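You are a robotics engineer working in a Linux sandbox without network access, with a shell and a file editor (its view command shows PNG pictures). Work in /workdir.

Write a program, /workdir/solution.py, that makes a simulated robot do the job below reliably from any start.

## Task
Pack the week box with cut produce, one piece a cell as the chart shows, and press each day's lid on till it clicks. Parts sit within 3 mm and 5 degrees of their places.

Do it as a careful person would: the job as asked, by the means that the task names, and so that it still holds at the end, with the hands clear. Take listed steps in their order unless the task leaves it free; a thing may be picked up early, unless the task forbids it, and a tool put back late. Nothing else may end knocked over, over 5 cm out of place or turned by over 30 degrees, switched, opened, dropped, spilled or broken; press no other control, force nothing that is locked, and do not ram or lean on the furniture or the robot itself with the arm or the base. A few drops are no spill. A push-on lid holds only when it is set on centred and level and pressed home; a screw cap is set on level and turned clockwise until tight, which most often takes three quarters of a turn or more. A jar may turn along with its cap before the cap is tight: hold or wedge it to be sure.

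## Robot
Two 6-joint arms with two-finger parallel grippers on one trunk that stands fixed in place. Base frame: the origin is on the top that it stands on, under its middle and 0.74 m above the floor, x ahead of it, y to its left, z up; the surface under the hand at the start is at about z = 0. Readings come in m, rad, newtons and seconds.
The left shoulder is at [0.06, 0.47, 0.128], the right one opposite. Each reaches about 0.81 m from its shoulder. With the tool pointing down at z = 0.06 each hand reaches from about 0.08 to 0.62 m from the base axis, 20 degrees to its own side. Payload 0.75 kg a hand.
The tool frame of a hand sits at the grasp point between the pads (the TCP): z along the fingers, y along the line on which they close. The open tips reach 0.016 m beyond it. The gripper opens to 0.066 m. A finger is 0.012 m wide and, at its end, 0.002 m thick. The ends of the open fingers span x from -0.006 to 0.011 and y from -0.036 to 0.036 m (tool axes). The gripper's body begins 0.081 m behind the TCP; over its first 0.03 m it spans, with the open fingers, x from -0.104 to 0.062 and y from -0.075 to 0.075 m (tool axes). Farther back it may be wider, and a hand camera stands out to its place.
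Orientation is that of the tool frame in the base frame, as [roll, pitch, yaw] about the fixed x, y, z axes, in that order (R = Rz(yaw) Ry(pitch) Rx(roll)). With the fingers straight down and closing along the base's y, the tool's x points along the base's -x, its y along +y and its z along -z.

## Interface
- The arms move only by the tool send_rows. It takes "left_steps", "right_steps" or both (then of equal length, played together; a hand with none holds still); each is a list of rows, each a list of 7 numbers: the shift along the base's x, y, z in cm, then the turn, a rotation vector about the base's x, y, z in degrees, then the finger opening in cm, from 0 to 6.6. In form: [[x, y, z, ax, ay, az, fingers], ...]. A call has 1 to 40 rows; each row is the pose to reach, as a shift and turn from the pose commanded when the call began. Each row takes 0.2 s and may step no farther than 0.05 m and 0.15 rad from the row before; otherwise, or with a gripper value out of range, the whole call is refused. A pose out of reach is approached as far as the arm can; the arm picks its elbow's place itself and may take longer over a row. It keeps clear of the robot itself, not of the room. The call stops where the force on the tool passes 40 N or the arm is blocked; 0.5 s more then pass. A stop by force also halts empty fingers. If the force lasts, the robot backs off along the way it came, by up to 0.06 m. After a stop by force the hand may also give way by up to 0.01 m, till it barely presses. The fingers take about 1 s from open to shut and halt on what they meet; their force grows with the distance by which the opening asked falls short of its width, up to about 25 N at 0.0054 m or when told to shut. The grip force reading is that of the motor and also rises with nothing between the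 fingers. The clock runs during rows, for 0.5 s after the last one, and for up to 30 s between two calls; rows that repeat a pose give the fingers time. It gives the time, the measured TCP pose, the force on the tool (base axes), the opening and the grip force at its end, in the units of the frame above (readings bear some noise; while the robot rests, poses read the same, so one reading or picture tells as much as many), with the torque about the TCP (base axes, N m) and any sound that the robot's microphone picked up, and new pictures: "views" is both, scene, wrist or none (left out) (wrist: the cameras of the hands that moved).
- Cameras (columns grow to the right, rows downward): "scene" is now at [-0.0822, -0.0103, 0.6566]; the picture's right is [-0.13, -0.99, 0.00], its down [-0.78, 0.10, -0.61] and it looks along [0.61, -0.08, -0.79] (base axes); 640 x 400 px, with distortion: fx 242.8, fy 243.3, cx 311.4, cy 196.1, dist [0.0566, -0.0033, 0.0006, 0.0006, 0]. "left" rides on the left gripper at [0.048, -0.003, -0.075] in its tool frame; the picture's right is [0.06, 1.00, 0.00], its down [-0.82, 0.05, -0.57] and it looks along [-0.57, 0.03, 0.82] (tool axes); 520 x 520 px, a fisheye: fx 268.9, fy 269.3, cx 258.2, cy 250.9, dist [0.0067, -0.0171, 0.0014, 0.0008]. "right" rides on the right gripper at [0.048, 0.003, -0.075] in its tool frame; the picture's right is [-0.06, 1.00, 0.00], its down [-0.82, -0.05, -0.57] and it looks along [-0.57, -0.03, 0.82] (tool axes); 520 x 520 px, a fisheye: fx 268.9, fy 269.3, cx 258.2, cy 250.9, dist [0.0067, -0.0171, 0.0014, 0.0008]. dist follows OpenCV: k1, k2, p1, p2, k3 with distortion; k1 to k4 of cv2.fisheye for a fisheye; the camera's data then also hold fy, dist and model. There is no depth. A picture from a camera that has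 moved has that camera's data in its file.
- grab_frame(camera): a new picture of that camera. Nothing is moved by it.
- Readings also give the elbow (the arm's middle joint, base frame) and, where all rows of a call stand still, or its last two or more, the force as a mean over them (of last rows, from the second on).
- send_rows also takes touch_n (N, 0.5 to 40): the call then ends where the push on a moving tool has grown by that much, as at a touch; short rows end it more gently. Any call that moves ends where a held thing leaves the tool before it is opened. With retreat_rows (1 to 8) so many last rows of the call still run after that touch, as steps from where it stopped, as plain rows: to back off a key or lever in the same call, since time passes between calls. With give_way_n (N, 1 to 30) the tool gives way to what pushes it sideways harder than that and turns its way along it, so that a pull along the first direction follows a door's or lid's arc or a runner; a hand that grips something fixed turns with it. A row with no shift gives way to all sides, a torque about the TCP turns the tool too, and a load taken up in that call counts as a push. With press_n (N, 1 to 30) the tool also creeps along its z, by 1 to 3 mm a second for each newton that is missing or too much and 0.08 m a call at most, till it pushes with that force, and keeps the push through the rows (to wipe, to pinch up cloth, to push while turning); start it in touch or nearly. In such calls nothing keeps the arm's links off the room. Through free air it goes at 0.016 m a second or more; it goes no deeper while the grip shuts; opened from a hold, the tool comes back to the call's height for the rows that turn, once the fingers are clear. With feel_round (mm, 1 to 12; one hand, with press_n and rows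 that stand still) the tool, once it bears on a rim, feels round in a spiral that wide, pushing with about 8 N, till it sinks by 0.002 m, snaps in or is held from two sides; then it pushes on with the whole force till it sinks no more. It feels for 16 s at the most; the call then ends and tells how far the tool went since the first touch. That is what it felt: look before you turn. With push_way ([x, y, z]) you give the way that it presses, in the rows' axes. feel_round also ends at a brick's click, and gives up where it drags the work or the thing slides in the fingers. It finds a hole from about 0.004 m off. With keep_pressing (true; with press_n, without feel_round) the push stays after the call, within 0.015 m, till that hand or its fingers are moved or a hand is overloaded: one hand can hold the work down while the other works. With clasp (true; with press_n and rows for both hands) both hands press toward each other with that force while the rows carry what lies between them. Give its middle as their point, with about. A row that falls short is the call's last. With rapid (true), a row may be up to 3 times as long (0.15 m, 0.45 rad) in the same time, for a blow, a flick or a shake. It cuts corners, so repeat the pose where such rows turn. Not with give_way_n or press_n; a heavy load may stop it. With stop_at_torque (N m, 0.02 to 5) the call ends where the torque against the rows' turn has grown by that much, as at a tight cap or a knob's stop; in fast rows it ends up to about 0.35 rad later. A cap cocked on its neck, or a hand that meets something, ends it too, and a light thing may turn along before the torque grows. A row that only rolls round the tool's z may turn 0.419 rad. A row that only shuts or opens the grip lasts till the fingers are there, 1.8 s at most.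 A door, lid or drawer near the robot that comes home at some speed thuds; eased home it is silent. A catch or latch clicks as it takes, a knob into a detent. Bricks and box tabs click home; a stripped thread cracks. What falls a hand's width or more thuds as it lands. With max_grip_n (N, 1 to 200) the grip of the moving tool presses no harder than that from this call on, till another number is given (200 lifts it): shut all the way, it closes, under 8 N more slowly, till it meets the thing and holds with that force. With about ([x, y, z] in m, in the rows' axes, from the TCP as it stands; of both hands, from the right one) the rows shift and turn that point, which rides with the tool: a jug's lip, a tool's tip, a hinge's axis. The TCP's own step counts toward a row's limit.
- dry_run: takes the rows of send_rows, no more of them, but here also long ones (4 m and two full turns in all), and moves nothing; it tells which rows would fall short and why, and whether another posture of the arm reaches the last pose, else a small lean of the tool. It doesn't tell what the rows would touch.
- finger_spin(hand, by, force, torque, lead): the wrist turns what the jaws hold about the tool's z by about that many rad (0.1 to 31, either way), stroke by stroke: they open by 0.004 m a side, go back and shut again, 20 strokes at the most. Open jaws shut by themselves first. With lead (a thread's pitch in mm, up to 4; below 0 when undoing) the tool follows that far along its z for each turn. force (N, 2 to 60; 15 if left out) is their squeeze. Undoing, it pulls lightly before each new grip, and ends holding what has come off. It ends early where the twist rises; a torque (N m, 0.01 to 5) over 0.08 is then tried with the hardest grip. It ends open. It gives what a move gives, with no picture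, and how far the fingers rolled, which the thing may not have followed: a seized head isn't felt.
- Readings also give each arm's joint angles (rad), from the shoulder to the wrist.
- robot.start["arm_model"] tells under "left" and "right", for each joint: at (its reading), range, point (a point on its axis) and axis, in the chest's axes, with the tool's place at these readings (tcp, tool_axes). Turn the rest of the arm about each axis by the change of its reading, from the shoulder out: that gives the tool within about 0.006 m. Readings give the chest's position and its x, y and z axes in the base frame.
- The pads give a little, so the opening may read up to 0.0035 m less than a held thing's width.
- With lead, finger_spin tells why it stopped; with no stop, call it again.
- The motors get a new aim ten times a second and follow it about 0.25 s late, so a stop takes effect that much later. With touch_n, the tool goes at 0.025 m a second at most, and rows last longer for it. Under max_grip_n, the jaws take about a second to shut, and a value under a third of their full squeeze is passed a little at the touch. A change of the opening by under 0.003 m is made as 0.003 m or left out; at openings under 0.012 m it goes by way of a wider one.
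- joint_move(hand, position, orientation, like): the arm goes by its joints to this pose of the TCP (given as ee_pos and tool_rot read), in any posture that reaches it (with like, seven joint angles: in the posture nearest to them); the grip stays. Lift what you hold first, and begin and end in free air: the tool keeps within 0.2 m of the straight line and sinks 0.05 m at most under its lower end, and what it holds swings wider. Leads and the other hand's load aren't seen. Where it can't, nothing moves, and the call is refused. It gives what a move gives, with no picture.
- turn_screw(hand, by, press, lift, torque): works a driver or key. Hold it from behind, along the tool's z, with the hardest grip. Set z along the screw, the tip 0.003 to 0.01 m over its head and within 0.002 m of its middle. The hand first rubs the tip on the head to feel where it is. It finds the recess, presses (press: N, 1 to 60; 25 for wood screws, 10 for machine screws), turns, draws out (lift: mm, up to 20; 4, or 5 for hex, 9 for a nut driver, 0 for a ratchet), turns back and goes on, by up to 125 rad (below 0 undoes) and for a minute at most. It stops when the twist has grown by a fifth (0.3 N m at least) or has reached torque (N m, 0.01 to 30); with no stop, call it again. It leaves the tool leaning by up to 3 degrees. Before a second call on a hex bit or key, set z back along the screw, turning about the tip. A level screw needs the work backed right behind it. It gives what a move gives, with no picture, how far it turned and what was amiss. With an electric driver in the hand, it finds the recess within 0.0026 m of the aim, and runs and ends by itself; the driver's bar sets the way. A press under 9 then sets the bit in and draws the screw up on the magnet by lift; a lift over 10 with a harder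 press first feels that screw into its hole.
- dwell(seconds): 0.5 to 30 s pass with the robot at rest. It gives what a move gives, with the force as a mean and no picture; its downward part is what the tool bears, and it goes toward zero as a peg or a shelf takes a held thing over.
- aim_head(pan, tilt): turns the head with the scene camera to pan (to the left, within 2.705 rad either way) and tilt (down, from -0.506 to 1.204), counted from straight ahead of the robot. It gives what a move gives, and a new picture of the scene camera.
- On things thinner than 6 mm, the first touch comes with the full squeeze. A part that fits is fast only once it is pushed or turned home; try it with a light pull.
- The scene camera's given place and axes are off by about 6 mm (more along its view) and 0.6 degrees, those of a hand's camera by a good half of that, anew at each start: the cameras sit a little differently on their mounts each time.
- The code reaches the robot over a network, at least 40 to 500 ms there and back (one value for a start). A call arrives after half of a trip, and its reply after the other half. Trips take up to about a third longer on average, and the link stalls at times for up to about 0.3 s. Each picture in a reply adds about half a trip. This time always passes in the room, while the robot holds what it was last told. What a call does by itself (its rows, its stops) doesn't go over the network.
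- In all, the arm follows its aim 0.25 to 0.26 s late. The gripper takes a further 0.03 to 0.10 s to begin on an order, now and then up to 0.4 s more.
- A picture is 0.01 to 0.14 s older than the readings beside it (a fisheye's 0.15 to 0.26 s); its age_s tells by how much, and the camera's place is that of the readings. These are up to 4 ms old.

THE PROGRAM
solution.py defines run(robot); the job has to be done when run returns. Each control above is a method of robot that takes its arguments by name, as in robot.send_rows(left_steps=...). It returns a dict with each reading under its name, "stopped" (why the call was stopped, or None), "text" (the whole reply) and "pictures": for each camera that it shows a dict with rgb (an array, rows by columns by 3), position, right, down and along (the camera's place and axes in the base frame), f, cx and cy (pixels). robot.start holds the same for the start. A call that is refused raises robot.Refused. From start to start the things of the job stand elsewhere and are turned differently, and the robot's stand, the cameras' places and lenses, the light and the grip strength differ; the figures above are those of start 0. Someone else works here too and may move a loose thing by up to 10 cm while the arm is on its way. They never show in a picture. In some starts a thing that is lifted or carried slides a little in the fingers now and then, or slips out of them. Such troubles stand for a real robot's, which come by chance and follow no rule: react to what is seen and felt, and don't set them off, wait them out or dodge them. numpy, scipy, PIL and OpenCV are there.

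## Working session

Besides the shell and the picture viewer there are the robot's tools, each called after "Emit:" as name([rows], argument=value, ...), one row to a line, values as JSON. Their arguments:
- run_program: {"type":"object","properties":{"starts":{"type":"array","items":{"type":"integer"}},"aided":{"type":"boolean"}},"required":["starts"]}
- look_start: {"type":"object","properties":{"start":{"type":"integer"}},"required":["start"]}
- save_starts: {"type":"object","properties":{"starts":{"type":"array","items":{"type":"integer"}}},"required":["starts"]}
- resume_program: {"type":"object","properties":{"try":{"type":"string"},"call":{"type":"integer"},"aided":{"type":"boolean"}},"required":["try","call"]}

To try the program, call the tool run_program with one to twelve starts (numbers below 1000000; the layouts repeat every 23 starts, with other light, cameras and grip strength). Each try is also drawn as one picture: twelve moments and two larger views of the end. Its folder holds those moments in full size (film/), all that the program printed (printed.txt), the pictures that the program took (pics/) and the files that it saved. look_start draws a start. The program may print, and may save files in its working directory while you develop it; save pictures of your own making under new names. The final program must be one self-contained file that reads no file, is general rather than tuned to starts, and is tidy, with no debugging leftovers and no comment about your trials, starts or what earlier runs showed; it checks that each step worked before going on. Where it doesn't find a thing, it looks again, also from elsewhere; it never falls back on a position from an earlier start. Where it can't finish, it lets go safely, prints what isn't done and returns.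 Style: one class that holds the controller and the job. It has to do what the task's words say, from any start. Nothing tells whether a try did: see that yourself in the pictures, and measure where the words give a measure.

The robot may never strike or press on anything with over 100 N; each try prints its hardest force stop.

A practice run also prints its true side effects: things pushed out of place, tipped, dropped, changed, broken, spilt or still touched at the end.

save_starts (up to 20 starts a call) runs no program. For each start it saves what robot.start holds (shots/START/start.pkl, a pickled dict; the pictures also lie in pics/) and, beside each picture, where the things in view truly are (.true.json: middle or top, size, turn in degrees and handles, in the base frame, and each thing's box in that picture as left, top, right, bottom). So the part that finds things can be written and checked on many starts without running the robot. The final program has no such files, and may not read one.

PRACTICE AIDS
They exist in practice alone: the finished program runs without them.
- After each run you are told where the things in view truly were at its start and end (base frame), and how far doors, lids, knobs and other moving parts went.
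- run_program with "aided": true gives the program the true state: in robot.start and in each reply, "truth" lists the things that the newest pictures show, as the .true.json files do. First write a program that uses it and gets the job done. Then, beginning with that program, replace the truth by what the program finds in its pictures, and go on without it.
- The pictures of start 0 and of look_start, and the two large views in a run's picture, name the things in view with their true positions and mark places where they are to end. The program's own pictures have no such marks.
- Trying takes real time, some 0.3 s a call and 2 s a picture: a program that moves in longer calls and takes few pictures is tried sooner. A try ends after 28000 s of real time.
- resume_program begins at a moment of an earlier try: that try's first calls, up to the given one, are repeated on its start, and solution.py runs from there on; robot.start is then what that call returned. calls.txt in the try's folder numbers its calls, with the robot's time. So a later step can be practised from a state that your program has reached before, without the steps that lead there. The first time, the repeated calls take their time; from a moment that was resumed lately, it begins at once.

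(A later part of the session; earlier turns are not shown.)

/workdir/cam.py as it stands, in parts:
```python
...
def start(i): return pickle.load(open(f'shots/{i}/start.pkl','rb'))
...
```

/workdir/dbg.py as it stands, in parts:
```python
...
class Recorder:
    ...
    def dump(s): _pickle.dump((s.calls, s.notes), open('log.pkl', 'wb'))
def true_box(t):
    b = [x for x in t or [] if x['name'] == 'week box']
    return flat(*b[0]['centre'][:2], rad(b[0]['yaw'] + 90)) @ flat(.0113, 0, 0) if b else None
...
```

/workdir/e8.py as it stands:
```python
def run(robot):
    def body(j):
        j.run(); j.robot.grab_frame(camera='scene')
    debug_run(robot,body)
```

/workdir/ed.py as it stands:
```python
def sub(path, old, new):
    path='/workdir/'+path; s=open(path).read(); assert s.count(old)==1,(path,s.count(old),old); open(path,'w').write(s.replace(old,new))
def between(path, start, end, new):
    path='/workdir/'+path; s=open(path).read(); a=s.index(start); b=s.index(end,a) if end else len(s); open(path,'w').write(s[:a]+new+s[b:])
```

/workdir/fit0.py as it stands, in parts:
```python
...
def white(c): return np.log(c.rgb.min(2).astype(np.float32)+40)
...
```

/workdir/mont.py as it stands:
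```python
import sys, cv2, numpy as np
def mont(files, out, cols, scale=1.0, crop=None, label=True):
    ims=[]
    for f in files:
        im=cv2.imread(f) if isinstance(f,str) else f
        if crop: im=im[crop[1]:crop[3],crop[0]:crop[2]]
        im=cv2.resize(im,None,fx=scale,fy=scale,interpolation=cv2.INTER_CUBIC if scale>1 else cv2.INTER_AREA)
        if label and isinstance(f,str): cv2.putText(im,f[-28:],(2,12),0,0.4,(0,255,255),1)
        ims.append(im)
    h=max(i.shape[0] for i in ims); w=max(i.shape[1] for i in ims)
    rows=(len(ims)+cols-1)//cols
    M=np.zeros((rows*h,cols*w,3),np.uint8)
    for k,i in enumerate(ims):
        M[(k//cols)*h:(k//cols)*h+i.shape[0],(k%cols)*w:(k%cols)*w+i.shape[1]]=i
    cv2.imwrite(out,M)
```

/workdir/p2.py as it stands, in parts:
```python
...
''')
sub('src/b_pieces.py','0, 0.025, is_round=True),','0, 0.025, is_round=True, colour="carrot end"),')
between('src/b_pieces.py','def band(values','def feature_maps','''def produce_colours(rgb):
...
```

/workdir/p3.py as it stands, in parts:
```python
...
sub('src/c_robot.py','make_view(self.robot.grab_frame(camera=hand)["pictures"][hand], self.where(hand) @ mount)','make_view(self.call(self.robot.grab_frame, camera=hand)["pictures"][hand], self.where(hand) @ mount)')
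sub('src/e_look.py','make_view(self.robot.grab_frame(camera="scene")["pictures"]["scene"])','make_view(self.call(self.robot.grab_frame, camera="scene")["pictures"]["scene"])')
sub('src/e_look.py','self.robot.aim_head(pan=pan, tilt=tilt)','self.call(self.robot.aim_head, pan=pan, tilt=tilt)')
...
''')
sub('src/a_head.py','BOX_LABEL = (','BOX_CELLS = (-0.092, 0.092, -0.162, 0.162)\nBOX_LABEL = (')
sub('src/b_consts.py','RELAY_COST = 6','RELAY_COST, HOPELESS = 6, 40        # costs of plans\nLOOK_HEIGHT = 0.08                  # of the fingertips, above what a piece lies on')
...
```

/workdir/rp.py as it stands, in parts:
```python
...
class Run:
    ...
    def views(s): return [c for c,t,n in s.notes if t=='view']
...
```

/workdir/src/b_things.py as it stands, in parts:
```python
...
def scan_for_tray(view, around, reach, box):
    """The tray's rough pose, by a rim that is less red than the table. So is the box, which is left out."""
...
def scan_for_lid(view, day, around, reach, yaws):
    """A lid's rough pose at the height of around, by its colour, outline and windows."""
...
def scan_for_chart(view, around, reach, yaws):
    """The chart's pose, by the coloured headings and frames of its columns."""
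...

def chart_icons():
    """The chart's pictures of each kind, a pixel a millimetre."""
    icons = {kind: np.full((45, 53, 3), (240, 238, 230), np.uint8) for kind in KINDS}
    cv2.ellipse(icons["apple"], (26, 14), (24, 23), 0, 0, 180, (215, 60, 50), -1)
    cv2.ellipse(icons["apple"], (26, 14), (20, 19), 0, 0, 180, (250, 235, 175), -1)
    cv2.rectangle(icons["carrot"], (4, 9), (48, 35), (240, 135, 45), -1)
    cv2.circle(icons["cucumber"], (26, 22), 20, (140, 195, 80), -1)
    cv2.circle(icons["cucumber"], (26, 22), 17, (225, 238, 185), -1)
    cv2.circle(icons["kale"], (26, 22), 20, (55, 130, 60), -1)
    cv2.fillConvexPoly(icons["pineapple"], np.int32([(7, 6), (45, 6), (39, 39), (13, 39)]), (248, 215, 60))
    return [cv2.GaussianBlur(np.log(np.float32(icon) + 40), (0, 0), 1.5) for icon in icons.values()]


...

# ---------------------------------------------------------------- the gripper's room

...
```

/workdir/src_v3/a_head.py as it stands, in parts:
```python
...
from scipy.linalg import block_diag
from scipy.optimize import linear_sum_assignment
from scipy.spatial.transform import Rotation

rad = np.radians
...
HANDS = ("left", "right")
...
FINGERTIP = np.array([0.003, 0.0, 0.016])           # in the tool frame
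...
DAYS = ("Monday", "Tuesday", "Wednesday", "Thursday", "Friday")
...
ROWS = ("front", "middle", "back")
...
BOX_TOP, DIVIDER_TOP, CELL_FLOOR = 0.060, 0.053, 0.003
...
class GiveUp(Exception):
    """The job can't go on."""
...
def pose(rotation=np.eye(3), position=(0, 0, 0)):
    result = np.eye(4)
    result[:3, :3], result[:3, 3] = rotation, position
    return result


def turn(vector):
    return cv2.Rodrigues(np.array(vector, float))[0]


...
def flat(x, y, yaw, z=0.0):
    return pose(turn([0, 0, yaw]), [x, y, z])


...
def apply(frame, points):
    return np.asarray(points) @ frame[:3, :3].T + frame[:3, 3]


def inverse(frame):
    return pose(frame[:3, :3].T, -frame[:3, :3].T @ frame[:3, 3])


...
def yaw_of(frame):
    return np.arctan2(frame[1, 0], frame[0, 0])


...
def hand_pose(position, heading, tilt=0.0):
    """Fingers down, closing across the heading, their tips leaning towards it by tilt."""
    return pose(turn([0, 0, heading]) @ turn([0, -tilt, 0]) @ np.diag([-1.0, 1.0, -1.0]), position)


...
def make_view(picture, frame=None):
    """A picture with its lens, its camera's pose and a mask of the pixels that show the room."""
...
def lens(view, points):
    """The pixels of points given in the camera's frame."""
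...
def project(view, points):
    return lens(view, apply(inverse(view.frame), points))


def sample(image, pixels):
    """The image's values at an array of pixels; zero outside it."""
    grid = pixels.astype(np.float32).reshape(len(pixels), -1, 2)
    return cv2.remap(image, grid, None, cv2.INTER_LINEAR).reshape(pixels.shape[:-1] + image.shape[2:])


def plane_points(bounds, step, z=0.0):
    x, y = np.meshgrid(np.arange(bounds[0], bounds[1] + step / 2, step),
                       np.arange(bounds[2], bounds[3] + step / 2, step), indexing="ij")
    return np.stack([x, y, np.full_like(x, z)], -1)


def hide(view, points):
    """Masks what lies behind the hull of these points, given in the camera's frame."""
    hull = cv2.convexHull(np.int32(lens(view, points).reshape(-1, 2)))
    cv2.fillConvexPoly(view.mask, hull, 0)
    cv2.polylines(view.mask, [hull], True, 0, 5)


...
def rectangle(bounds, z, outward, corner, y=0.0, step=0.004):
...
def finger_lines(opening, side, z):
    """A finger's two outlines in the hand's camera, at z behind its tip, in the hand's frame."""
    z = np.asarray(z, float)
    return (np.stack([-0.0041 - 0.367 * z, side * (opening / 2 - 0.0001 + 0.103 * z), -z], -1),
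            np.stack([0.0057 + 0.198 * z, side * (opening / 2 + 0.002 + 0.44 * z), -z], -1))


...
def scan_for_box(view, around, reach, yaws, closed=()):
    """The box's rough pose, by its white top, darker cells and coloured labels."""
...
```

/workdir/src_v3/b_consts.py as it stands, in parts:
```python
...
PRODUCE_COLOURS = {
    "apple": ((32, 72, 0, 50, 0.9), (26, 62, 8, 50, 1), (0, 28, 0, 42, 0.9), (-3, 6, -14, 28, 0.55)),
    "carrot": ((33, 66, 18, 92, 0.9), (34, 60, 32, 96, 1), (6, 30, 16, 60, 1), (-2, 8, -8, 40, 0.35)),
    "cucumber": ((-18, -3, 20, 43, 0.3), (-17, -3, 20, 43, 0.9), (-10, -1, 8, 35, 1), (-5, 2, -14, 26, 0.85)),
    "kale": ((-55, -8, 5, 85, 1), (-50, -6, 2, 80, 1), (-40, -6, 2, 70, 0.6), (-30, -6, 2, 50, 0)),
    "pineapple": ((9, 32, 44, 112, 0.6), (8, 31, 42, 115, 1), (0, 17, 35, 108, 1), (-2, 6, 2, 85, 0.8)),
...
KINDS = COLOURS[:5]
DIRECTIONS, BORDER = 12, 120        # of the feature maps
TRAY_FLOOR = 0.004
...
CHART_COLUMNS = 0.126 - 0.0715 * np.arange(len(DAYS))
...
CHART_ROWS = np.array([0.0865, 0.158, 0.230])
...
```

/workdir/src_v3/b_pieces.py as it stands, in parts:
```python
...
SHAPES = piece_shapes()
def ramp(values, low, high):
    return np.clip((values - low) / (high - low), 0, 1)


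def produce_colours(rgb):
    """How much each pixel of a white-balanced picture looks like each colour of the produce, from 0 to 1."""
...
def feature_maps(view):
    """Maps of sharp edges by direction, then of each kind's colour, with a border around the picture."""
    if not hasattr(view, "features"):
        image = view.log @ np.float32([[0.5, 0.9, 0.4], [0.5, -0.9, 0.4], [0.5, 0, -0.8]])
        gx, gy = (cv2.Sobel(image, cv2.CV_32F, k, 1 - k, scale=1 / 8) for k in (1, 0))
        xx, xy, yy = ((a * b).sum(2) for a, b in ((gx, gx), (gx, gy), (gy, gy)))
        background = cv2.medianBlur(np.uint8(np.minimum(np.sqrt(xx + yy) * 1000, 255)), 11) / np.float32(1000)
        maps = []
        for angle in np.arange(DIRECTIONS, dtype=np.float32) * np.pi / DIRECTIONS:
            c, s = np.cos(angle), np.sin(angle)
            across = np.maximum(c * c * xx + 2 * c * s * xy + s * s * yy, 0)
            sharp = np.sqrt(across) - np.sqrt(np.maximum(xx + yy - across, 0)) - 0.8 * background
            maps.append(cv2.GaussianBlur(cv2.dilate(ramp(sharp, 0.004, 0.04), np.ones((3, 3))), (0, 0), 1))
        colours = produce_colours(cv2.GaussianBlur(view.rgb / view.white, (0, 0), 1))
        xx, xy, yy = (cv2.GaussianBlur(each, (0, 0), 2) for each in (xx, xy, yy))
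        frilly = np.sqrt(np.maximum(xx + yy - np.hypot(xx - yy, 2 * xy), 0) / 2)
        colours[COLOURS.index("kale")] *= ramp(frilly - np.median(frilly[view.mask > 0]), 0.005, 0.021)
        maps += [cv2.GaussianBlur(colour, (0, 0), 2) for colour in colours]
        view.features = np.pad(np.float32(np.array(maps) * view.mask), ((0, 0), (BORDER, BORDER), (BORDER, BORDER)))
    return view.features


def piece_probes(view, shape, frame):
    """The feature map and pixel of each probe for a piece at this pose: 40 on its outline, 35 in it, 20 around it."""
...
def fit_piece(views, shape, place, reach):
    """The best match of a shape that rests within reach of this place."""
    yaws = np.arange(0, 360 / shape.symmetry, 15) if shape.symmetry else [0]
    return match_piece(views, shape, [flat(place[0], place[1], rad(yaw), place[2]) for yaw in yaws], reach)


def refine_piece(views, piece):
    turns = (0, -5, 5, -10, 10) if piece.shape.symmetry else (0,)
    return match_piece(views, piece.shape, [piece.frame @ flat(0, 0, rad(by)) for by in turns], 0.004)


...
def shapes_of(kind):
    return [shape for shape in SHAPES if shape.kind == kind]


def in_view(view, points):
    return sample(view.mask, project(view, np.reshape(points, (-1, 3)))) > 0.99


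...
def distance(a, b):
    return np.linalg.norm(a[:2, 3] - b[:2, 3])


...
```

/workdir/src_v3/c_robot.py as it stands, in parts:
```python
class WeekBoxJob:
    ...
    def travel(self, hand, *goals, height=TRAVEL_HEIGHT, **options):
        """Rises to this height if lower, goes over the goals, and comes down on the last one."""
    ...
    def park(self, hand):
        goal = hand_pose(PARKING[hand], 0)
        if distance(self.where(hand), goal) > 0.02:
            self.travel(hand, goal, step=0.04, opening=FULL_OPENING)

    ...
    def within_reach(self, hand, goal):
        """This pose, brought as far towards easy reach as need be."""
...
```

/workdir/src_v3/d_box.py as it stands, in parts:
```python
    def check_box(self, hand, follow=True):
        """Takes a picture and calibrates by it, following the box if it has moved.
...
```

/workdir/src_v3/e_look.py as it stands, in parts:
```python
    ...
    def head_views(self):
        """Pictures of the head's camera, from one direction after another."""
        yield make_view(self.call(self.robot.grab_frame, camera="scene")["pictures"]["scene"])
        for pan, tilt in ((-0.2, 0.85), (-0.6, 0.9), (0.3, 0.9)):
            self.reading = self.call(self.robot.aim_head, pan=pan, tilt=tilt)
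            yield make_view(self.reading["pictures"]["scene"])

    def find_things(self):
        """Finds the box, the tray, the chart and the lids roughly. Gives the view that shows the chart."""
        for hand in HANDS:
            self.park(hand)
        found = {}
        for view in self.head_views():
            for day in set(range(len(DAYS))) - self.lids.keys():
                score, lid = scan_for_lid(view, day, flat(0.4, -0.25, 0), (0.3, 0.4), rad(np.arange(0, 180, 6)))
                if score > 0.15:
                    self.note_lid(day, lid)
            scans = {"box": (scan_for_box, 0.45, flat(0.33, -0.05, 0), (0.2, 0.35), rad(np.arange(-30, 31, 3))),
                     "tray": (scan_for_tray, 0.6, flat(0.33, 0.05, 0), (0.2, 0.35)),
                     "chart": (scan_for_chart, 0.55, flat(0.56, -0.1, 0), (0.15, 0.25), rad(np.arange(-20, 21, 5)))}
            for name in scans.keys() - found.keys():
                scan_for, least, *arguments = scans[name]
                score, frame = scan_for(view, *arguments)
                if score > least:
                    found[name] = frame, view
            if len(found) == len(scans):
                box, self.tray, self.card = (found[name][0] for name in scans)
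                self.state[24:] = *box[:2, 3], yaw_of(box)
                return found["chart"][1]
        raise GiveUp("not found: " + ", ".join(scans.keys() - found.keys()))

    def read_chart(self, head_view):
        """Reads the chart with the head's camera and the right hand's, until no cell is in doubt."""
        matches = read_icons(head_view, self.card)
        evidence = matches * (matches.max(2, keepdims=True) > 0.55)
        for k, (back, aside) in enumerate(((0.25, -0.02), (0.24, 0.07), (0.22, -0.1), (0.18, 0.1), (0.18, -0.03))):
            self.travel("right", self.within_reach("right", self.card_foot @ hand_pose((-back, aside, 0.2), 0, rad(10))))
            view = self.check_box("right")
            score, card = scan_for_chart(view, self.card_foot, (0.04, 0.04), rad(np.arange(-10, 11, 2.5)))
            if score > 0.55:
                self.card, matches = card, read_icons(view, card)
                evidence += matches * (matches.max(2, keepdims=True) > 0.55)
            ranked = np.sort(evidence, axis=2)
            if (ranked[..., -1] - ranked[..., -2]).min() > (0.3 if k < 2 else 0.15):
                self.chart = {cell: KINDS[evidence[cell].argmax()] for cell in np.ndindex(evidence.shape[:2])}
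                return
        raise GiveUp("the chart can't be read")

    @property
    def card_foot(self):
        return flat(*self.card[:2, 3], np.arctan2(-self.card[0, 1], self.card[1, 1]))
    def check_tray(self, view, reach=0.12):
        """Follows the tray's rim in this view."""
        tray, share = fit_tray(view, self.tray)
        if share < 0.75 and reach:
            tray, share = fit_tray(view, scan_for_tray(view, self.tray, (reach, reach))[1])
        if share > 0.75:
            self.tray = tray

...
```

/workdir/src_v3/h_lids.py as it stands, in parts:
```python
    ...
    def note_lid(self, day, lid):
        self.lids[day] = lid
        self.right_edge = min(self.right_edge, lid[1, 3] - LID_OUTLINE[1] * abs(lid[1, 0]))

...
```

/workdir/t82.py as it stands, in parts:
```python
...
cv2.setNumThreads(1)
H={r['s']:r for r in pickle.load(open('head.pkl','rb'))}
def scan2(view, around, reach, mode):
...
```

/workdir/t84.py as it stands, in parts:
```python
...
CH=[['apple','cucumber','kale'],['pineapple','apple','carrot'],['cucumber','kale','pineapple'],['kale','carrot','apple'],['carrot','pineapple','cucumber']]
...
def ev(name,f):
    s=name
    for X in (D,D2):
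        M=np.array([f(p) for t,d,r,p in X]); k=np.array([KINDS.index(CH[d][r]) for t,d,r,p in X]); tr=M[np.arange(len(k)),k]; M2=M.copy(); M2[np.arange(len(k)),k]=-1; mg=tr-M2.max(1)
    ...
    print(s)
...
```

View /workdir/v/a.png

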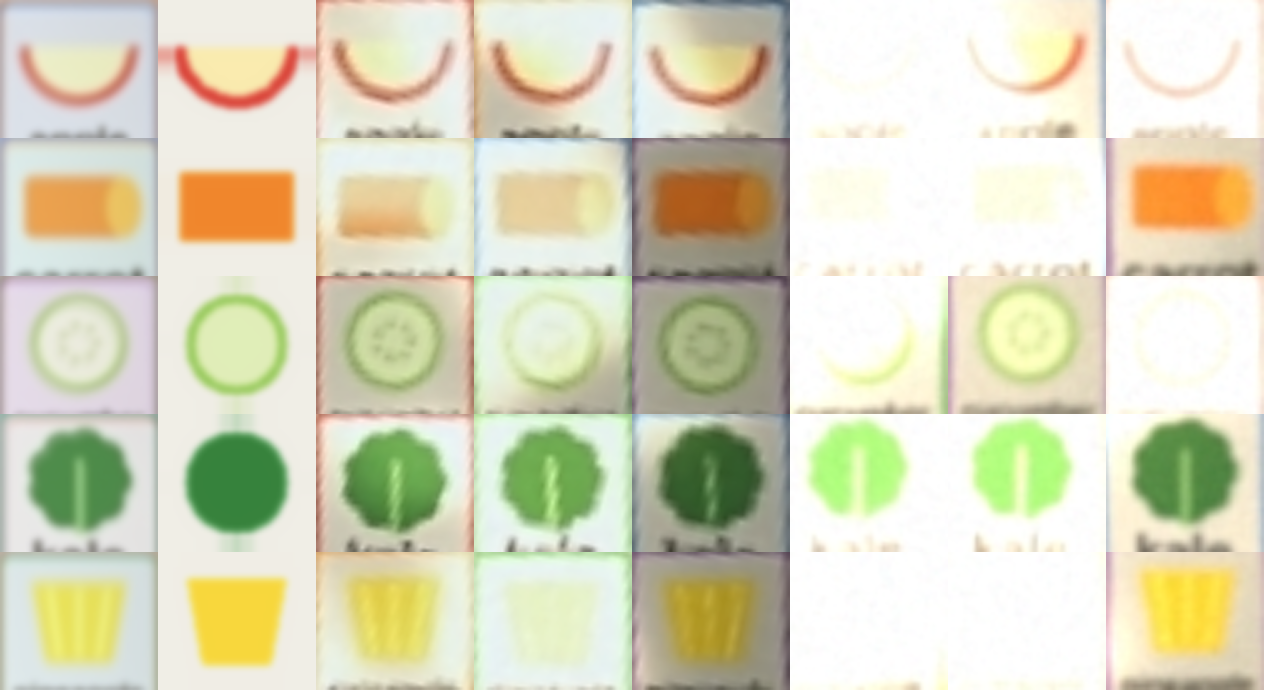

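```bash
cd /workdir; python3 - <<'E'
from ed import *
between('src/b_things.py','def chart_icons(','# ---------------------------------------------------------------- the gripper','''def icon_detail(rgb):
    """A picture's local contrasts of brightness and colour, which sun and shade change little."""
    opponents = np.log(np.float32(rgb) + 40) @ np.float32([[0.2, 1, 0.4], [0.2, -1, 0.4], [0.2, 0, -0.8]])
    return opponents - cv2.GaussianBlur(opponents, (0, 0), 8)


def chart_icons():
    """The chart's pictures of each kind, a pixel a millimetre."""
    icons = {kind: np.full((55, 63, 3), (240, 238, 230), np.uint8) for kind in KINDS}
    cv2.ellipse(icons["apple"], (31, 19), (24, 23), 0, 0, 180, (215, 60, 50), -1)
    cv2.ellipse(icons["apple"], (31, 19), (20, 19), 0, 0, 180, (250, 235, 175), -1)
    cv2.rectangle(icons["carrot"], (9, 15), (53, 39), (240, 135, 45), -1)
    cv2.ellipse(icons["carrot"], (49, 27), (6, 12), 0, 0, 360, (250, 180, 80), -1)
    cv2.circle(icons["cucumber"], (31, 27), 20, (140, 195, 80), -1)
    cv2.circle(icons["cucumber"], (31, 27), 17, (225, 238, 185), -1)
    cv2.circle(icons["kale"], (31, 27), 20, (55, 130, 60), -1)
    cv2.rectangle(icons["kale"], (30, 19), (32, 46), (150, 200, 120), -1)
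    cv2.fillConvexPoly(icons["pineapple"], np.int32([(12, 11), (50, 11), (44, 44), (18, 44)]), (248, 215, 60))
    return [icon_detail(cv2.GaussianBlur(icon, (0, 0), 1.5))[5:-5, 5:-5] for icon in icons.values()]


def read_icons(view, chart):
    """How well each kind's icon matches each cell of the chart: [day, row, kind], zero where none is made out."""
    matches, icons = np.zeros((len(DAYS), len(ROWS), len(KINDS))), chart_icons()
    points = plane_points((-0.0195, 0.0345, -0.031, 0.031), 0.001)[::-1, ::-1]
    for day, row in np.ndindex(matches.shape[:2]):
        pixels = project(view, apply(chart, points + [CHART_ROWS[row], CHART_COLUMNS[day], 0]))
        if sample(view.mask, pixels).min() > 0.99:
            patch = icon_detail(sample(view.rgb, pixels))
            matches[day, row] = [cv2.matchTemplate(patch, icon, cv2.TM_CCOEFF_NORMED).max() for icon in icons]
    return matches * (matches.max(2, keepdims=True) > 0.42)


''')
between('src/e_look.py','    def find_things(','    @property\n    def card_foot','''    def find_things(self):
        """Finds the box, the tray, the chart and the lids roughly. Gives the view that shows the chart."""
        for hand in HANDS:
            self.park(hand)
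        found = {}
        for view in self.head_views():
            for day in set(range(len(DAYS))) - self.lids.keys():
                score, lid = scan_for_lid(view, day, flat(0.4, -0.25, 0), (0.3, 0.4), rad(np.arange(0, 180, 6)))
                if score > 0.15:
                    self.note_lid(day, lid)
            if "box" not in found:
                score, box = scan_for_box(view, flat(0.33, -0.05, 0), (0.2, 0.35), rad(np.arange(-30, 31, 3)))
                if score > 0.45:
                    self.state[24:], found["box"] = (*box[:2, 3], yaw_of(box)), view
            if "tray" not in found:
                score, self.tray = scan_for_tray(view, flat(0.33, 0.05, 0), (0.2, 0.35), self.box)
                if score > 0.55 and "box" in found:
                    found["tray"] = view
            if "chart" not in found:
                score, self.card = scan_for_chart(view, flat(0.56, -0.1, 0), (0.15, 0.25), rad(np.arange(-20, 21, 5)))
                if score > 0.5:
                    found["chart"] = view
            if len(found) == 3:
                return found["chart"]
        raise GiveUp("not found: " + ", ".join({"box", "tray", "chart"} - found.keys()))

    def chart_views(self):
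        """Pictures of the chart: the right hand's from several places, then the head's."""
        for back, aside in ((0.25, -0.02), (0.24, 0.07), (0.22, -0.1), (0.18, 0.1), (0.18, -0.03)):
            self.travel("right", self.within_reach("right", self.card_foot @ hand_pose((-back, aside, 0.2), 0, rad(10))))
            yield self.check_box("right")
        self.park("right")
        yield from self.head_views()

    def read_chart(self, head_view):
        """Reads the chart in one picture after another, until no cell is in doubt."""
        evidence = read_icons(head_view, self.card)
        for count, view in enumerate(self.chart_views()):
            score, card = scan_for_chart(view, self.card_foot, (0.04, 0.04), rad(np.arange(-10, 11, 2.5)))
            if score > 0.5:
                self.card = card
                evidence += read_icons(view, card)
            ranked = np.sort(evidence, axis=2)
            if (ranked[..., -1] - ranked[..., -2]).min() > (0.35 if count < 4 else 0.15):
                self.chart = {cell: KINDS[evidence[cell].argmax()] for cell in np.ndindex(evidence.shape[:2])}
                return
        raise GiveUp("the chart can't be read")

''')
sub('src/e_look.py','scan_for_tray(view, self.tray, (reach, reach))','scan_for_tray(view, self.tray, (reach, reach), self.box)')
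sub('src/e_look.py','((-0.2, 0.85), (-0.6, 0.9), (0.3, 0.9))','((-0.2, 0.75), (-0.6, 0.9), (0.3, 0.9))')
sub('src/a_head.py','from scipy.optimize import linear_sum_assignment\n','')
E
cat > t85.py <<'E'
from t84 import *
I=chart_icons()
f=lambda p: np.array([cv2.matchTemplate(icon_detail(p),t,cv2.TM_CCOEFF_NORMED).max() for t in I])
ev('new',f)
E={}
for t,d,r,p in D:
    m=f(p); k=KINDS.index(CH[d][r])
    if m.argmax()!=k or m.max()<.45: print(t,d,r,CH[d][r],m.round(2))
    E.setdefault(t[0],np.zeros((5,3,5)))[d,r]+=m*(m.max()>.42)
print({s:round(float(np.diff(np.sort(e,2)[...,-2:],axis=2).min()),2) for s,e in E.items()})
# garbage: arms over the chart
H=pickle.load(open('head.pkl','rb')); W=[]
for h in H:
    v=make_view(pickle.load(open('shots/%d/start.pkl'%h['s'],'rb'))['pictures']['scene']); m=read_icons(v,h['card'])
    for d,r in np.ndindex(5,3):
        if m[d,r].max()>0 and KINDS[m[d,r].argmax()]!=CH[d][r]: W.append((h['s'],d,r,round(m[d,r].max(),2),round(m[d,r].max()-np.sort(m[d,r])[-2],2)))
print(len(W),[tuple(map(float,w)) for w in sorted(W,key=lambda w:-w[-1])[:8]])
E
python3 t85.py
```

```text
new | wrong 0.003 low(<.5) 0.005 mg1/5/25/50 [0.24 0.33 0.42 0.49] | wrong 0.002 low(<.5) 0.011 mg1/5/25/50 [0.17 0.31 0.42 0.48]
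(7, 5, 0.99) 1 0 pineapple [0.11 0.28 0.18 0.1  0.43]
(9, 31, 0.6) 3 1 carrot [ 0.03  0.04  0.05  0.02 -0.  ]
(64, 19, 0.81) 1 0 pineapple [0.09 0.23 0.08 0.09 0.19]
(64, 19, 0.81) 1 1 apple [0.35 0.4  0.14 0.1  0.22]
(64, 19, 0.81) 2 2 pineapple [0.1  0.25 0.07 0.08 0.22]
(64, 23, 0.69) 2 2 pineapple [0.06 0.18 0.13 0.12 0.19]
(64, 27, 0.79) 2 2 pineapple [0.1  0.32 0.18 0.21 0.4 ]
(64, 7, 0.82) 1 0 pineapple [0.14 0.25 0.1  0.09 0.2 ]
(64, 7, 0.82) 2 2 pineapple [0.13 0.25 0.15 0.14 0.31]
{10: 0.4, 11: 1.43, 12: 0.39, 13: 0.45, 14: 1.07, 15: 0.39, 16: 0.37, 17: 0.3, 6: 0.95, 7: 0.38, 8: 0.0, 9: 0.88, 1: 0.71, 2: 0.94, 3: 0.89, 4: 0.69, 5: 1.39, 46: 0.43, 48: 0.9, 52: 1.06, 53: 0.41, 54: 0.46, 55: 0.88, 56: 0.86, 57: 0.74, 58: 0.79, 59: 0.91, 60: 0.94, 61: 0.79, 62: 0.8, 63: 0.41, 64: 1.3, 65: 0.69, 66: 0.32, 67: 0.82, 68: 0.92}
0 []
```

```bash
cd /workdir; cat > t86.py <<'E'
from rp import *
from multiprocessing import Pool
cv2.setNumThreads(1)
H={r['s']:r for r in pickle.load(open('head.pkl','rb'))}
def one(s):
    st=pickle.load(open(f'shots/{s}/start.pkl','rb')); out=dict(s=s)
    T=json.load(open(f'shots/{s}/pics/000_scene.true.json'))['things']; tb=true_box(T)
    if tb is None: tb=H[s]['box']
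    P=[t for t in T if t['name'].split()[0] in KINDS]
    for hand in HANDS:
        v=make_view(st['pictures'][hand])
        for side in (-1,1):
            far,near=finger_lines(.066,side,np.linspace(0,.075,12))
            j=pose(Rotation.from_euler('xyz',st[hand+'_tool_rot']).as_matrix(),st[hand+'_ee_pos'])@pose(position=FINGERTIP)
            for k in range(11): hide(v,apply(inverse(v.frame)@j,np.vstack([far[k:k+2],near[k:k+2]])))
        cells=apply(tb,plane_points((-.08,.08,-.15,.15),.01,BOX_TOP).reshape(-1,3)); g=np.float32(sample(v.rgb,project(v,cells))[in_view(v,cells)])+1
        v.white=np.median(g/g[:,1:2],axis=0) if len(g)>50 else np.ones(3,np.float32)
        out[hand+'w']=v.white.round(2); out[hand+'box']=float((g.min(1)>245).mean()) if len(g) else 0
        out[hand+'sharp']=float(np.percentile(np.abs(cv2.Laplacian(v.log[...,1],cv2.CV_32F))[v.mask>0],99))
        if hand=='left':
            sc=[]
            for t in P:
                c=np.array(t['centre']); 
                if not in_view(v,c+np.array([[0,0,0],[.045,0,0],[-.045,0,0],[0,.045,0],[0,-.045,0]])).all(): continue
                kind=t['name'].split()[0]; shape=shapes_of(kind)[0]
                p=refine_piece([v],fit_piece([v],shape,np.r_[c[:2],TRAY_FLOOR],.025))
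                other=max((refine_piece([v],fit_piece([v],sh,p.frame[:3,3],.01)) for sh in SHAPES if sh.usual and sh.kind!=kind),key=lambda q:q.score)
                sc.append((round(float(p.score),2),kind,round(float(other.score),2),other.kind))
            out['sc']=sorted(sc)
            pts=np.array([t['centre'] for t in P]); out['burn']=float((sample(v.rgb,project(v,pts)).min(1)>235).mean())
    return out
if __name__=='__main__':
    res=Pool(2).map(one,list(H)); pickle.dump(res,open('light.pkl','wb'))
    for r in sorted((r for r in res if r['sc']),key=lambda r:r['sc'][0])[:16]: print(r['s'],r['leftw'],len(r['sc']),r['sc'][:2])
    print('confused',[(r['s'],x) for r in res for x in r['sc'] if x[2]>x[0]])
    for k in ('burn','leftbox','rightbox'): print(k,[(r['s'],round(r[k],2)) for r in sorted(res,key=lambda r:-r[k])[:8]])
    for k in ('leftsharp','rightsharp'): print(k,[(r['s'],round(r[k],3)) for r in sorted(res,key=lambda r:r[k])[:6]])
    for h in HANDS:
        x=sorted(res,key=lambda r:r[h+'w'][0]/r[h+'w'][2]); print(h,[(r['s'],r[h+'w'].tolist()) for r in x[:3]+x[-3:]].__repr__()[:0],[(r['s'],round(float(r[h+'w'][0]/r[h+'w'][2]),2)) for r in x[:4]+x[-4:]])
E
time python3 t86.py
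```

```text
139 [1.12 1.   0.83] 10 [(0.2, 'cucumber', 0.52, 'kale'), (0.28, 'cucumber', 0.15, 'kale')]
39 [1.01 1.   0.91] 11 [(0.27, 'kale', 0.17, 'cucumber'), (0.38, 'pineapple', 0.89, 'carrot')]
108 [0.98 1.   0.92] 10 [(0.32, 'carrot', 0.82, 'cucumber'), (0.37, 'pineapple', 0.36, 'carrot')]
131 [1.06 1.   0.92] 9 [(0.37, 'carrot', 0.4, 'apple'), (0.51, 'carrot', 0.55, 'pineapple')]
132 [1.02 1.   0.93] 11 [(0.39, 'carrot', 0.53, 'apple'), (0.47, 'apple', 0.57, 'carrot')]
138 [1.01 1.   0.88] 9 [(0.41, 'cucumber', 0.32, 'apple'), (0.67, 'kale', 0.15, 'cucumber')]
149 [1.06 1.   0.87] 7 [(0.42, 'cucumber', 0.35, 'apple'), (0.44, 'carrot', 0.49, 'pineapple')]
34 [1.05 1.   0.88] 10 [(0.42, 'pineapple', 0.39, 'carrot'), (0.44, 'apple', 0.56, 'carrot')]
80 [1.   1.   0.91] 8 [(0.43, 'kale', 0.15, 'cucumber'), (0.44, 'carrot', 0.48, 'apple')]
126 [1.06 1.   0.88] 10 [(0.43, 'pineapple', 0.63, 'carrot'), (0.48, 'pineapple', 0.47, 'carrot')]
95 [0.99 1.   0.96] 11 [(0.44, 'apple', 0.27, 'pineapple'), (0.55, 'pineapple', 0.27, 'cucumber')]
0 [0.99 1.   0.86] 9 [(0.44, 'cucumber', 0.37, 'apple'), (0.66, 'pineapple', 0.51, 'cucumber')]
110 [0.98 1.   0.99] 9 [(0.46, 'cucumber', 0.45, 'pineapple'), (0.69, 'kale', 0.16, 'cucumber')]
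11 [1.03 1.   0.94] 9 [(0.47, 'pineapple', 0.49, 'cucumber'), (0.51, 'cucumber', 0.63, 'apple')]
86 [1.09 1.   0.86] 9 [(0.51, 'pineapple', 0.43, 'apple'), (0.52, 'pineapple', 0.58, 'cucumber')]
124 [1. 1. 1.] 3 [(0.52, 'cucumber', 0.43, 'kale'), (0.59, 'kale', 0.32, 'cucumber')]
confused [(11, (0.47, 'pineapple', 0.49, 'cucumber')), (11, (0.51, 'cucumber', 0.63, 'apple')), (22, (0.59, 'pineapple', 0.65, 'cucumber')), (34, (0.44, 'apple', 0.56, 'carrot')), (39, (0.38, 'pineapple', 0.89, 'carrot')), (39, (0.4, 'carrot', 0.78, 'cucumber')), (39, (0.4, 'carrot', 0.8, 'cucumber')), (39, (0.44, 'pineapple', 0.45, 'carrot')), (39, (0.45, 'apple', 0.79, 'pineapple')), (39, (0.45, 'apple', 0.81, 'pineapple')), (39, (0.47, 'apple', 0.78, 'pineapple')), (39, (0.55, 'cucumber', 0.65, 'apple')), (39, (0.59, 'pineapple', 0.82, 'carrot')), (80, (0.44, 'carrot', 0.48, 'apple')), (80, (0.52, 'cucumber', 0.63, 'pineapple')), (86, (0.52, 'pineapple', 0.58, 'cucumber')), (103, (0.57, 'cucumber', 0.68, 'pineapple')), (108, (0.32, 'carrot', 0.82, 'cucumber')), (125, (0.53, 'carrot', 0.56, 'apple')), (126, (0.43, 'pineapple', 0.63, 'carrot')), (126, (0.52, 'apple', 0.67, 'cucumber')), (126, (0.52, 'pineapple', 0.65, 'carrot')), (126, (0.54, 'carrot', 0.62, 'apple')), (126, (0.65, 'cucumber', 0.67, 'apple')), (131, (0.37, 'carrot', 0.4, 'apple')), (131, (0.51, 'carrot', 0.55, 'pineapple')), (132, (0.39, 'carrot', 0.53, 'apple')), (132, (0.47, 'apple', 0.57, 'carrot')), (139, (0.2, 'cucumber', 0.52, 'kale')), (139, (0.73, 'carrot', 0.74, 'pineapple')), (149, (0.44, 'carrot', 0.49, 'pineapple'))]
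burn [(127, 0.4), (18, 0.33), (0, 0.27), (29, 0.27), (96, 0.27), (4, 0.2), (73, 0.2), (84, 0.2)]
leftbox [(29, 0.12), (112, 0.09), (96, 0.09), (109, 0.09), (74, 0.09), (2, 0.09), (7, 0.08), (101, 0.08)]
rightbox [(2, 0.17), (145, 0.13), (139, 0.13), (144, 0.13), (111, 0.12), (11, 0.12), (16, 0.12), (84, 0.11)]
leftsharp [(36, 0.144), (71, 0.147), (140, 0.151), (82, 0.155), (23, 0.161), (37, 0.162)]
rightsharp [(95, 0.133), (88, 0.14), (147, 0.142), (70, 0.143), (119, 0.152), (116, 0.153)]
left  [(24, 0.93), (81, 0.96), (98, 0.98), (141, 0.99), (6, 1.28), (91, 1.31), (35, 1.33), (139, 1.35)]
right  [(80, 0.91), (81, 0.93), (38, 0.94), (71, 0.94), (73, 1.26), (82, 1.28), (25, 1.29), (22, 1.33)]
real	0m46.254s
user	1m23.061s
sys	0m3.989s
```

```bash
cd /workdir; python3 -c "
from mont import mont
mont([f'shots/{s}/pics/000_left.png' for s in (139,131,132,138,149,80,127,110)],'v/a.png',4,0.9,crop=(100,0,520,400))"
```

```text
(no output)
```

View /workdir/v/a.png

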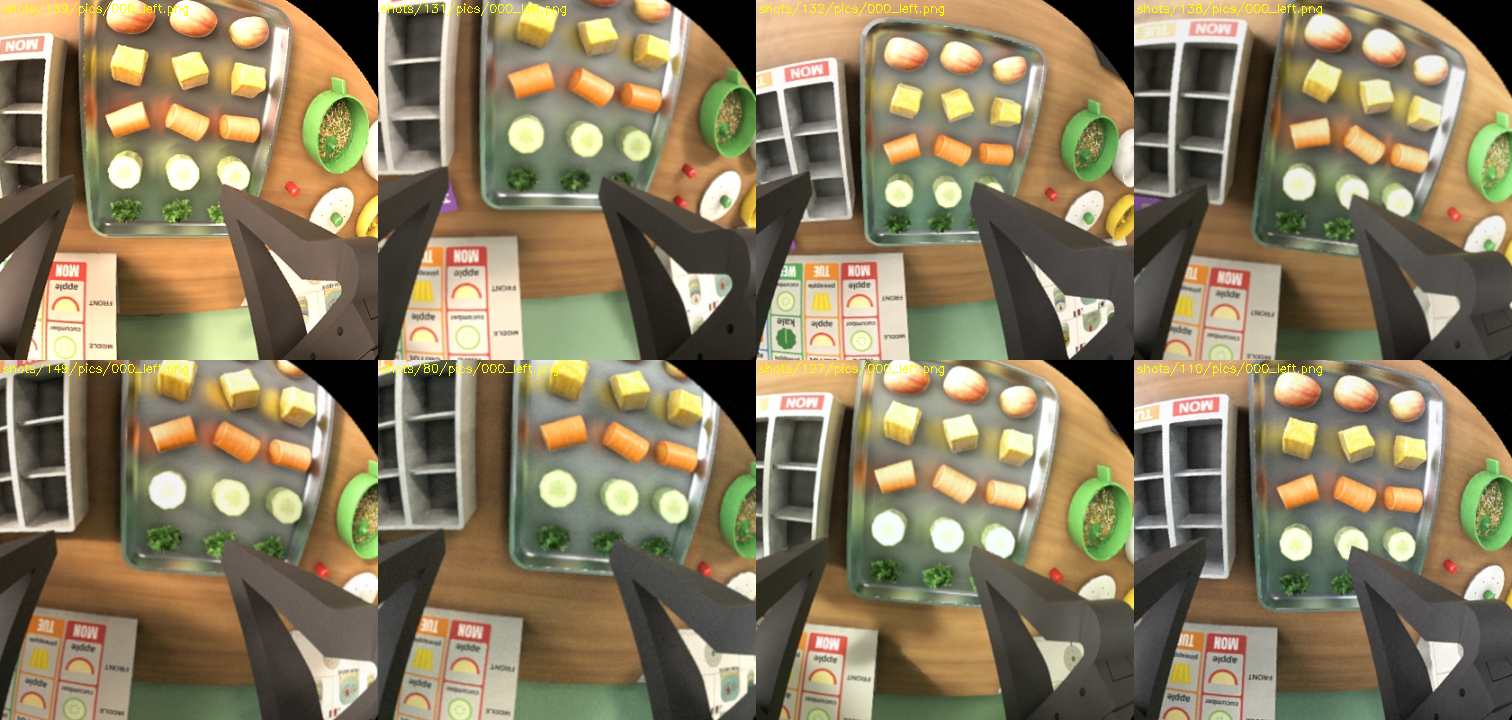

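```bash
cd /workdir; cat > t87.py <<'E'
from rp import *
from multiprocessing import Pool
cv2.setNumThreads(1)
H={r['s']:r for r in pickle.load(open('head.pkl','rb'))}
L={r['s']:r for r in pickle.load(open('light.pkl','rb'))}
def load(s):
    st=pickle.load(open(f'shots/{s}/start.pkl','rb')); hand='left'
    T=json.load(open(f'shots/{s}/pics/000_scene.true.json'))['things']
    P=[t for t in T if t['name'].split()[0] in KINDS]
    v=make_view(st['pictures'][hand])
    j=pose(Rotation.from_euler('xyz',st[hand+'_tool_rot']).as_matrix(),st[hand+'_ee_pos'])@pose(position=FINGERTIP)
    for side in (-1,1):
        far,near=finger_lines(.066,side,np.linspace(0,.075,12))
        for k in range(11): hide(v,apply(inverse(v.frame)@j,np.vstack([far[k:k+2],near[k:k+2]])))
    v.white=np.float32(L[s]['leftw']); return v,P
def one(s):
    v,P=load(s); F=feature_maps(v); C=np.array([t['centre'] for t in P]); K=np.array([DIRECTIONS+KINDS.index(t['name'].split()[0]) for t in P])
    best=(-1,None)
    Fb={k:cv2.GaussianBlur(F[k],(0,0),5) for k in set(K)}
    for a,b,c in product(np.arange(-10,10.1,1),np.arange(-10,10.1,1),(-4,-2,0,2,4)):
        f=pose(turn(rad([a,b,c]))@v.frame[:3,:3],v.frame[:3,3]); px=np.int32(np.clip(lens(v,apply(inverse(f),C))+BORDER,0,759))
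        sc=sum(Fb[k][p[1],p[0]] for k,p in zip(K,px))
        if sc>best[0]: best=(sc,f)
    v.frame=best[1]; out=[]
    for t in P:
        c=np.array(t['centre'])
        if not in_view(v,c+np.array([[0,0,0],[.032,0,0],[-.032,0,0],[0,.032,0],[0,-.032,0]])).all(): continue
        kind=t['name'].split()[0]; p=refine_piece([v],fit_piece([v],shapes_of(kind)[0],np.r_[c[:2],TRAY_FLOOR],.016)); out.append((kind,p.frame,p.score))
    return s,best[1],out
if __name__=='__main__':
    res=Pool(2).map(one,list(H)); pickle.dump(res,open('startfits.pkl','wb'))
    print(sorted((round(float(sc),2),k,s) for s,f,o in res for k,fr,sc in o)[:25])
    for s in (139,138,127,149,22,35,81):
        v,P=load(s); x=v.rgb.reshape(-1,3); print(s,v.white,x[np.argsort(x.sum(1))[-200:]].mean(0))
E
time python3 t87.py
```

```text
[(0.15, 'carrot', 124), (0.18, 'cucumber', 139), (0.2, 'pineapple', 124), (0.27, 'cucumber', 139), (0.29, 'apple', 0), (0.33, 'pineapple', 0), (0.34, 'pineapple', 0), (0.35, 'carrot', 0), (0.37, 'carrot', 0), (0.38, 'pineapple', 0), (0.39, 'carrot', 0), (0.39, 'carrot', 147), (0.41, 'cucumber', 147), (0.43, 'apple', 95), (0.44, 'cucumber', 124), (0.45, 'cucumber', 147), (0.47, 'apple', 0), (0.48, 'apple', 0), (0.49, 'carrot', 124), (0.49, 'pineapple', 129), (0.5, 'apple', 129), (0.5, 'pineapple', 139), (0.52, 'cucumber', 85), (0.52, 'cucumber', 124), (0.53, 'cucumber', 131)]
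139 [1.12 1.   0.83] [255. 255. 255.]
138 [1.01 1.   0.88] [245.68  245.015 244.18 ]
127 [0.98 1.   0.88] [255. 255. 255.]
149 [1.06 1.   0.87] [254.915 254.585 254.61 ]
22 [0.98 1.   0.92] [212.95  223.155 225.125]
35 [1.09 1.   0.82] [254.955 254.97  251.785]
81 [0.96 1.   1.  ] [255. 255. 255.]
real	0m33.180s
user	0m57.897s
sys	0m4.582s
```

```bash
cd /workdir; cat > t88.py <<'E'
import t87
from t87 import *
import rp
res=[r for r in pickle.load(open('startfits.pkl','rb')) if r[0] not in (0,124,147)]
base=dict(PRODUCE_COLOURS)
def variant(v,name):
    rgb=np.float32(v.rgb); G=rgb[...,1:2]
    if name=='A': return v.white
    if name=='B': return v.white**ramp(G,250,220)
    if name=='C': return v.white**ramp(rgb.min(2,keepdims=True),250,200)
    if name=='D': return v.white**ramp(rgb,255,215)
NAMES='ABCD'
def test(v,items):
    out=[]; w=v.white
    for name in NAMES:
        v.white=w; v.white=np.float32(variant(v,name))
        if hasattr(v,'features'): del v.features
        for kind,fr in items:
            p=refine_piece([v],SimpleNamespace(shape=shapes_of(kind)[0],frame=fr))
            o=max((fit_piece([v],sh,p.frame[:3,3],.008) for sh in SHAPES if sh.usual and sh.kind!=kind),key=lambda q:q.score)
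            out.append((name,kind,p.score,o.score))
    return out
def one(r):
    s,f,o=r; v,P=load(s); v.frame=f
    return [x+(s,) for x in test(v,[(k,fr) for k,fr,sc in o])]
def run1(d):
    R=Run(d); out=[]
    for c,t,n in R.notes:
        if t=='vs' and SHAPES[n['shape']].usual and not n['examined'] and c in R.views(): out+=[x+(int(d.split('start')[1]),) for x in test(R.view(c),[(n['kind'],n['frame'])])]
    return out
if __name__=='__main__':
    for X in (sum(Pool(2).map(one,res),[]),sum(Pool(2).map(run1,sorted(glob.glob('runs/02[78]*'))),[])):
        for name in NAMES:
            Y=[x for x in X if x[0]==name]
            print(name,len(Y),' '.join('%s %s'%(k[:3],np.percentile([x[2] for x in Y if x[1]==k],[0,3,50]).round(2)) for k in KINDS),'margin',np.percentile([x[2]-x[3] for x in Y],[0,1,5,50]).round(2))
E
time python3 t88.py
```

```text
A 1312 app [0.44 0.64 0.82] car [0.64 0.72 0.88] cuc [0.18 0.58 0.83] kal [0.59 0.61 0.7 ] pin [0.51 0.6  0.79] margin [-0.07  0.05  0.13  0.33]
B 1312 app [0.44 0.64 0.82] car [0.63 0.71 0.88] cuc [0.31 0.59 0.82] kal [0.59 0.61 0.7 ] pin [0.51 0.68 0.8 ] margin [-0.41  0.02  0.1   0.34]
C 1312 app [0.44 0.64 0.82] car [0.64 0.72 0.88] cuc [0.3  0.58 0.83] kal [0.59 0.61 0.7 ] pin [0.51 0.62 0.79] margin [-0.33  0.04  0.13  0.33]
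D 1312 app [0.44 0.65 0.82] car [0.64 0.72 0.88] cuc [0.31 0.59 0.83] kal [0.59 0.61 0.7 ] pin [0.51 0.67 0.79] margin [-0.38  0.03  0.12  0.33]
A 159 app [0.59 0.61 0.78] car [0.57 0.63 0.79] cuc [0.75 0.77 0.86] kal [0.69 0.71 0.8 ] pin [0.58 0.59 0.85] margin [0.04 0.07 0.19 0.4 ]
B 159 app [0.59 0.62 0.78] car [0.56 0.63 0.79] cuc [0.66 0.77 0.89] kal [0.69 0.71 0.8 ] pin [0.65 0.75 0.85] margin [0.07 0.15 0.24 0.4 ]
C 159 app [0.59 0.61 0.79] car [0.56 0.63 0.79] cuc [0.77 0.79 0.89] kal [0.69 0.71 0.8 ] pin [0.64 0.69 0.85] margin [0.07 0.13 0.22 0.4 ]
D 159 app [0.6  0.62 0.79] car [0.56 0.63 0.79] cuc [0.76 0.8  0.89] kal [0.68 0.71 0.8 ] pin [0.64 0.72 0.86] margin [0.07 0.14 0.21 0.4 ]
real	3m37.487s
user	6m8.871s
sys	0m38.319s
```

```bash
cd /workdir; cat > t89.py <<'E'
from t88 import *
ims=[]
for r in res:
    if r[0] in (139,129,95,85,131):
        s,f,o=r; v,P=load(s); v.frame=f; v.white=np.float32(variant(v,'D')); items=[]
        for kind,fr,sc in o:
            p=refine_piece([v],fit_piece([v],shapes_of(kind)[0],fr[:3,3],.016))
            q=max((fit_piece([v],sh,p.frame[:3,3],.008) for sh in SHAPES if sh.usual and sh.kind!=kind),key=lambda q:q.score)
            if p.score<.6 or q.score>p.score-.03:
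                px=np.int32(project(v,apply(p.frame,[0,0,.03]))); print(s,kind,round(p.score,2),q.kind,round(q.score,2),px,v.rgb[px[1],px[0]],round(1000*distance(p.frame,fr)))
                im=v.rgb[...,::-1].copy()
                for x in piece_probes(v,p.shape,p.frame)[1][:40]: cv2.circle(im,tuple(np.int32(x)),0,(255,0,0))
                ims.append(np.pad(im,((50,50),(50,50),(0,0)))[px[1]:px[1]+100,px[0]:px[0]+100])
mont(ims,'v/a.png',5,2.5)
E
python3 t89.py
```

```text
85 cucumber 0.52 kale 0.17 [383 169] [174 201 127] 4
95 apple 0.44 pineapple 0.26 [398  63] [140 132 108] 1
95 pineapple 0.57 cucumber 0.27 [324 108] [137 137  91] 1
129 carrot 0.71 pineapple 0.68 [330 155] [248 232 168] 1
```

View /workdir/v/a.png

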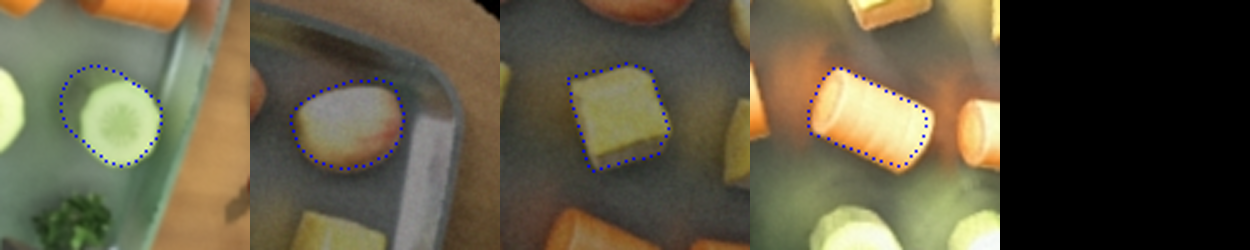

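```bash
cd /workdir; python3 - <<'E'
from ed import *
sub('src/b_pieces.py','''        colours = produce_colours(cv2.GaussianBlur(view.rgb / view.white, (0, 0), 1))
''','''        cast = view.white ** ramp(np.float32(view.rgb), 255, 215)       # glare is white whatever the light
        colours = produce_colours(cv2.GaussianBlur(view.rgb / cast, (0, 0), 1))
''')
E
grep -n "white" src/*.py | head -20; python3 build.py e8.py
```

```text
src/a_head.py:396:    """The box's rough pose, by its white top, darker cells and coloured labels."""
src/a_head.py:407:    white = view.log.min(2)
src/a_head.py:408:    contrast = np.clip((white - cv2.GaussianBlur(white, (0, 0), 8)) / 0.15, -1, 1)
src/b_pieces.py:58:    """How much each pixel of a white-balanced picture looks like each colour of the produce, from 0 to 1."""
src/b_pieces.py:82:        cast = view.white ** ramp(np.float32(view.rgb), 255, 215)       # glare is white whatever the light
src/c_robot.py:38:            command=None, white=np.ones(3, np.float32), first=12 * HANDS.index(hand))
src/c_robot.py:242:        view.hand, view.mount, view.white = hand, mount, arm.white
src/d_box.py:35:        """Shows the empty box to the hand's camera from several sides. Its white gives the camera's colour cast."""
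src/d_box.py:46:        self.arms[hand].white = np.median(greys / greys[:, 1:2], axis=0)
```

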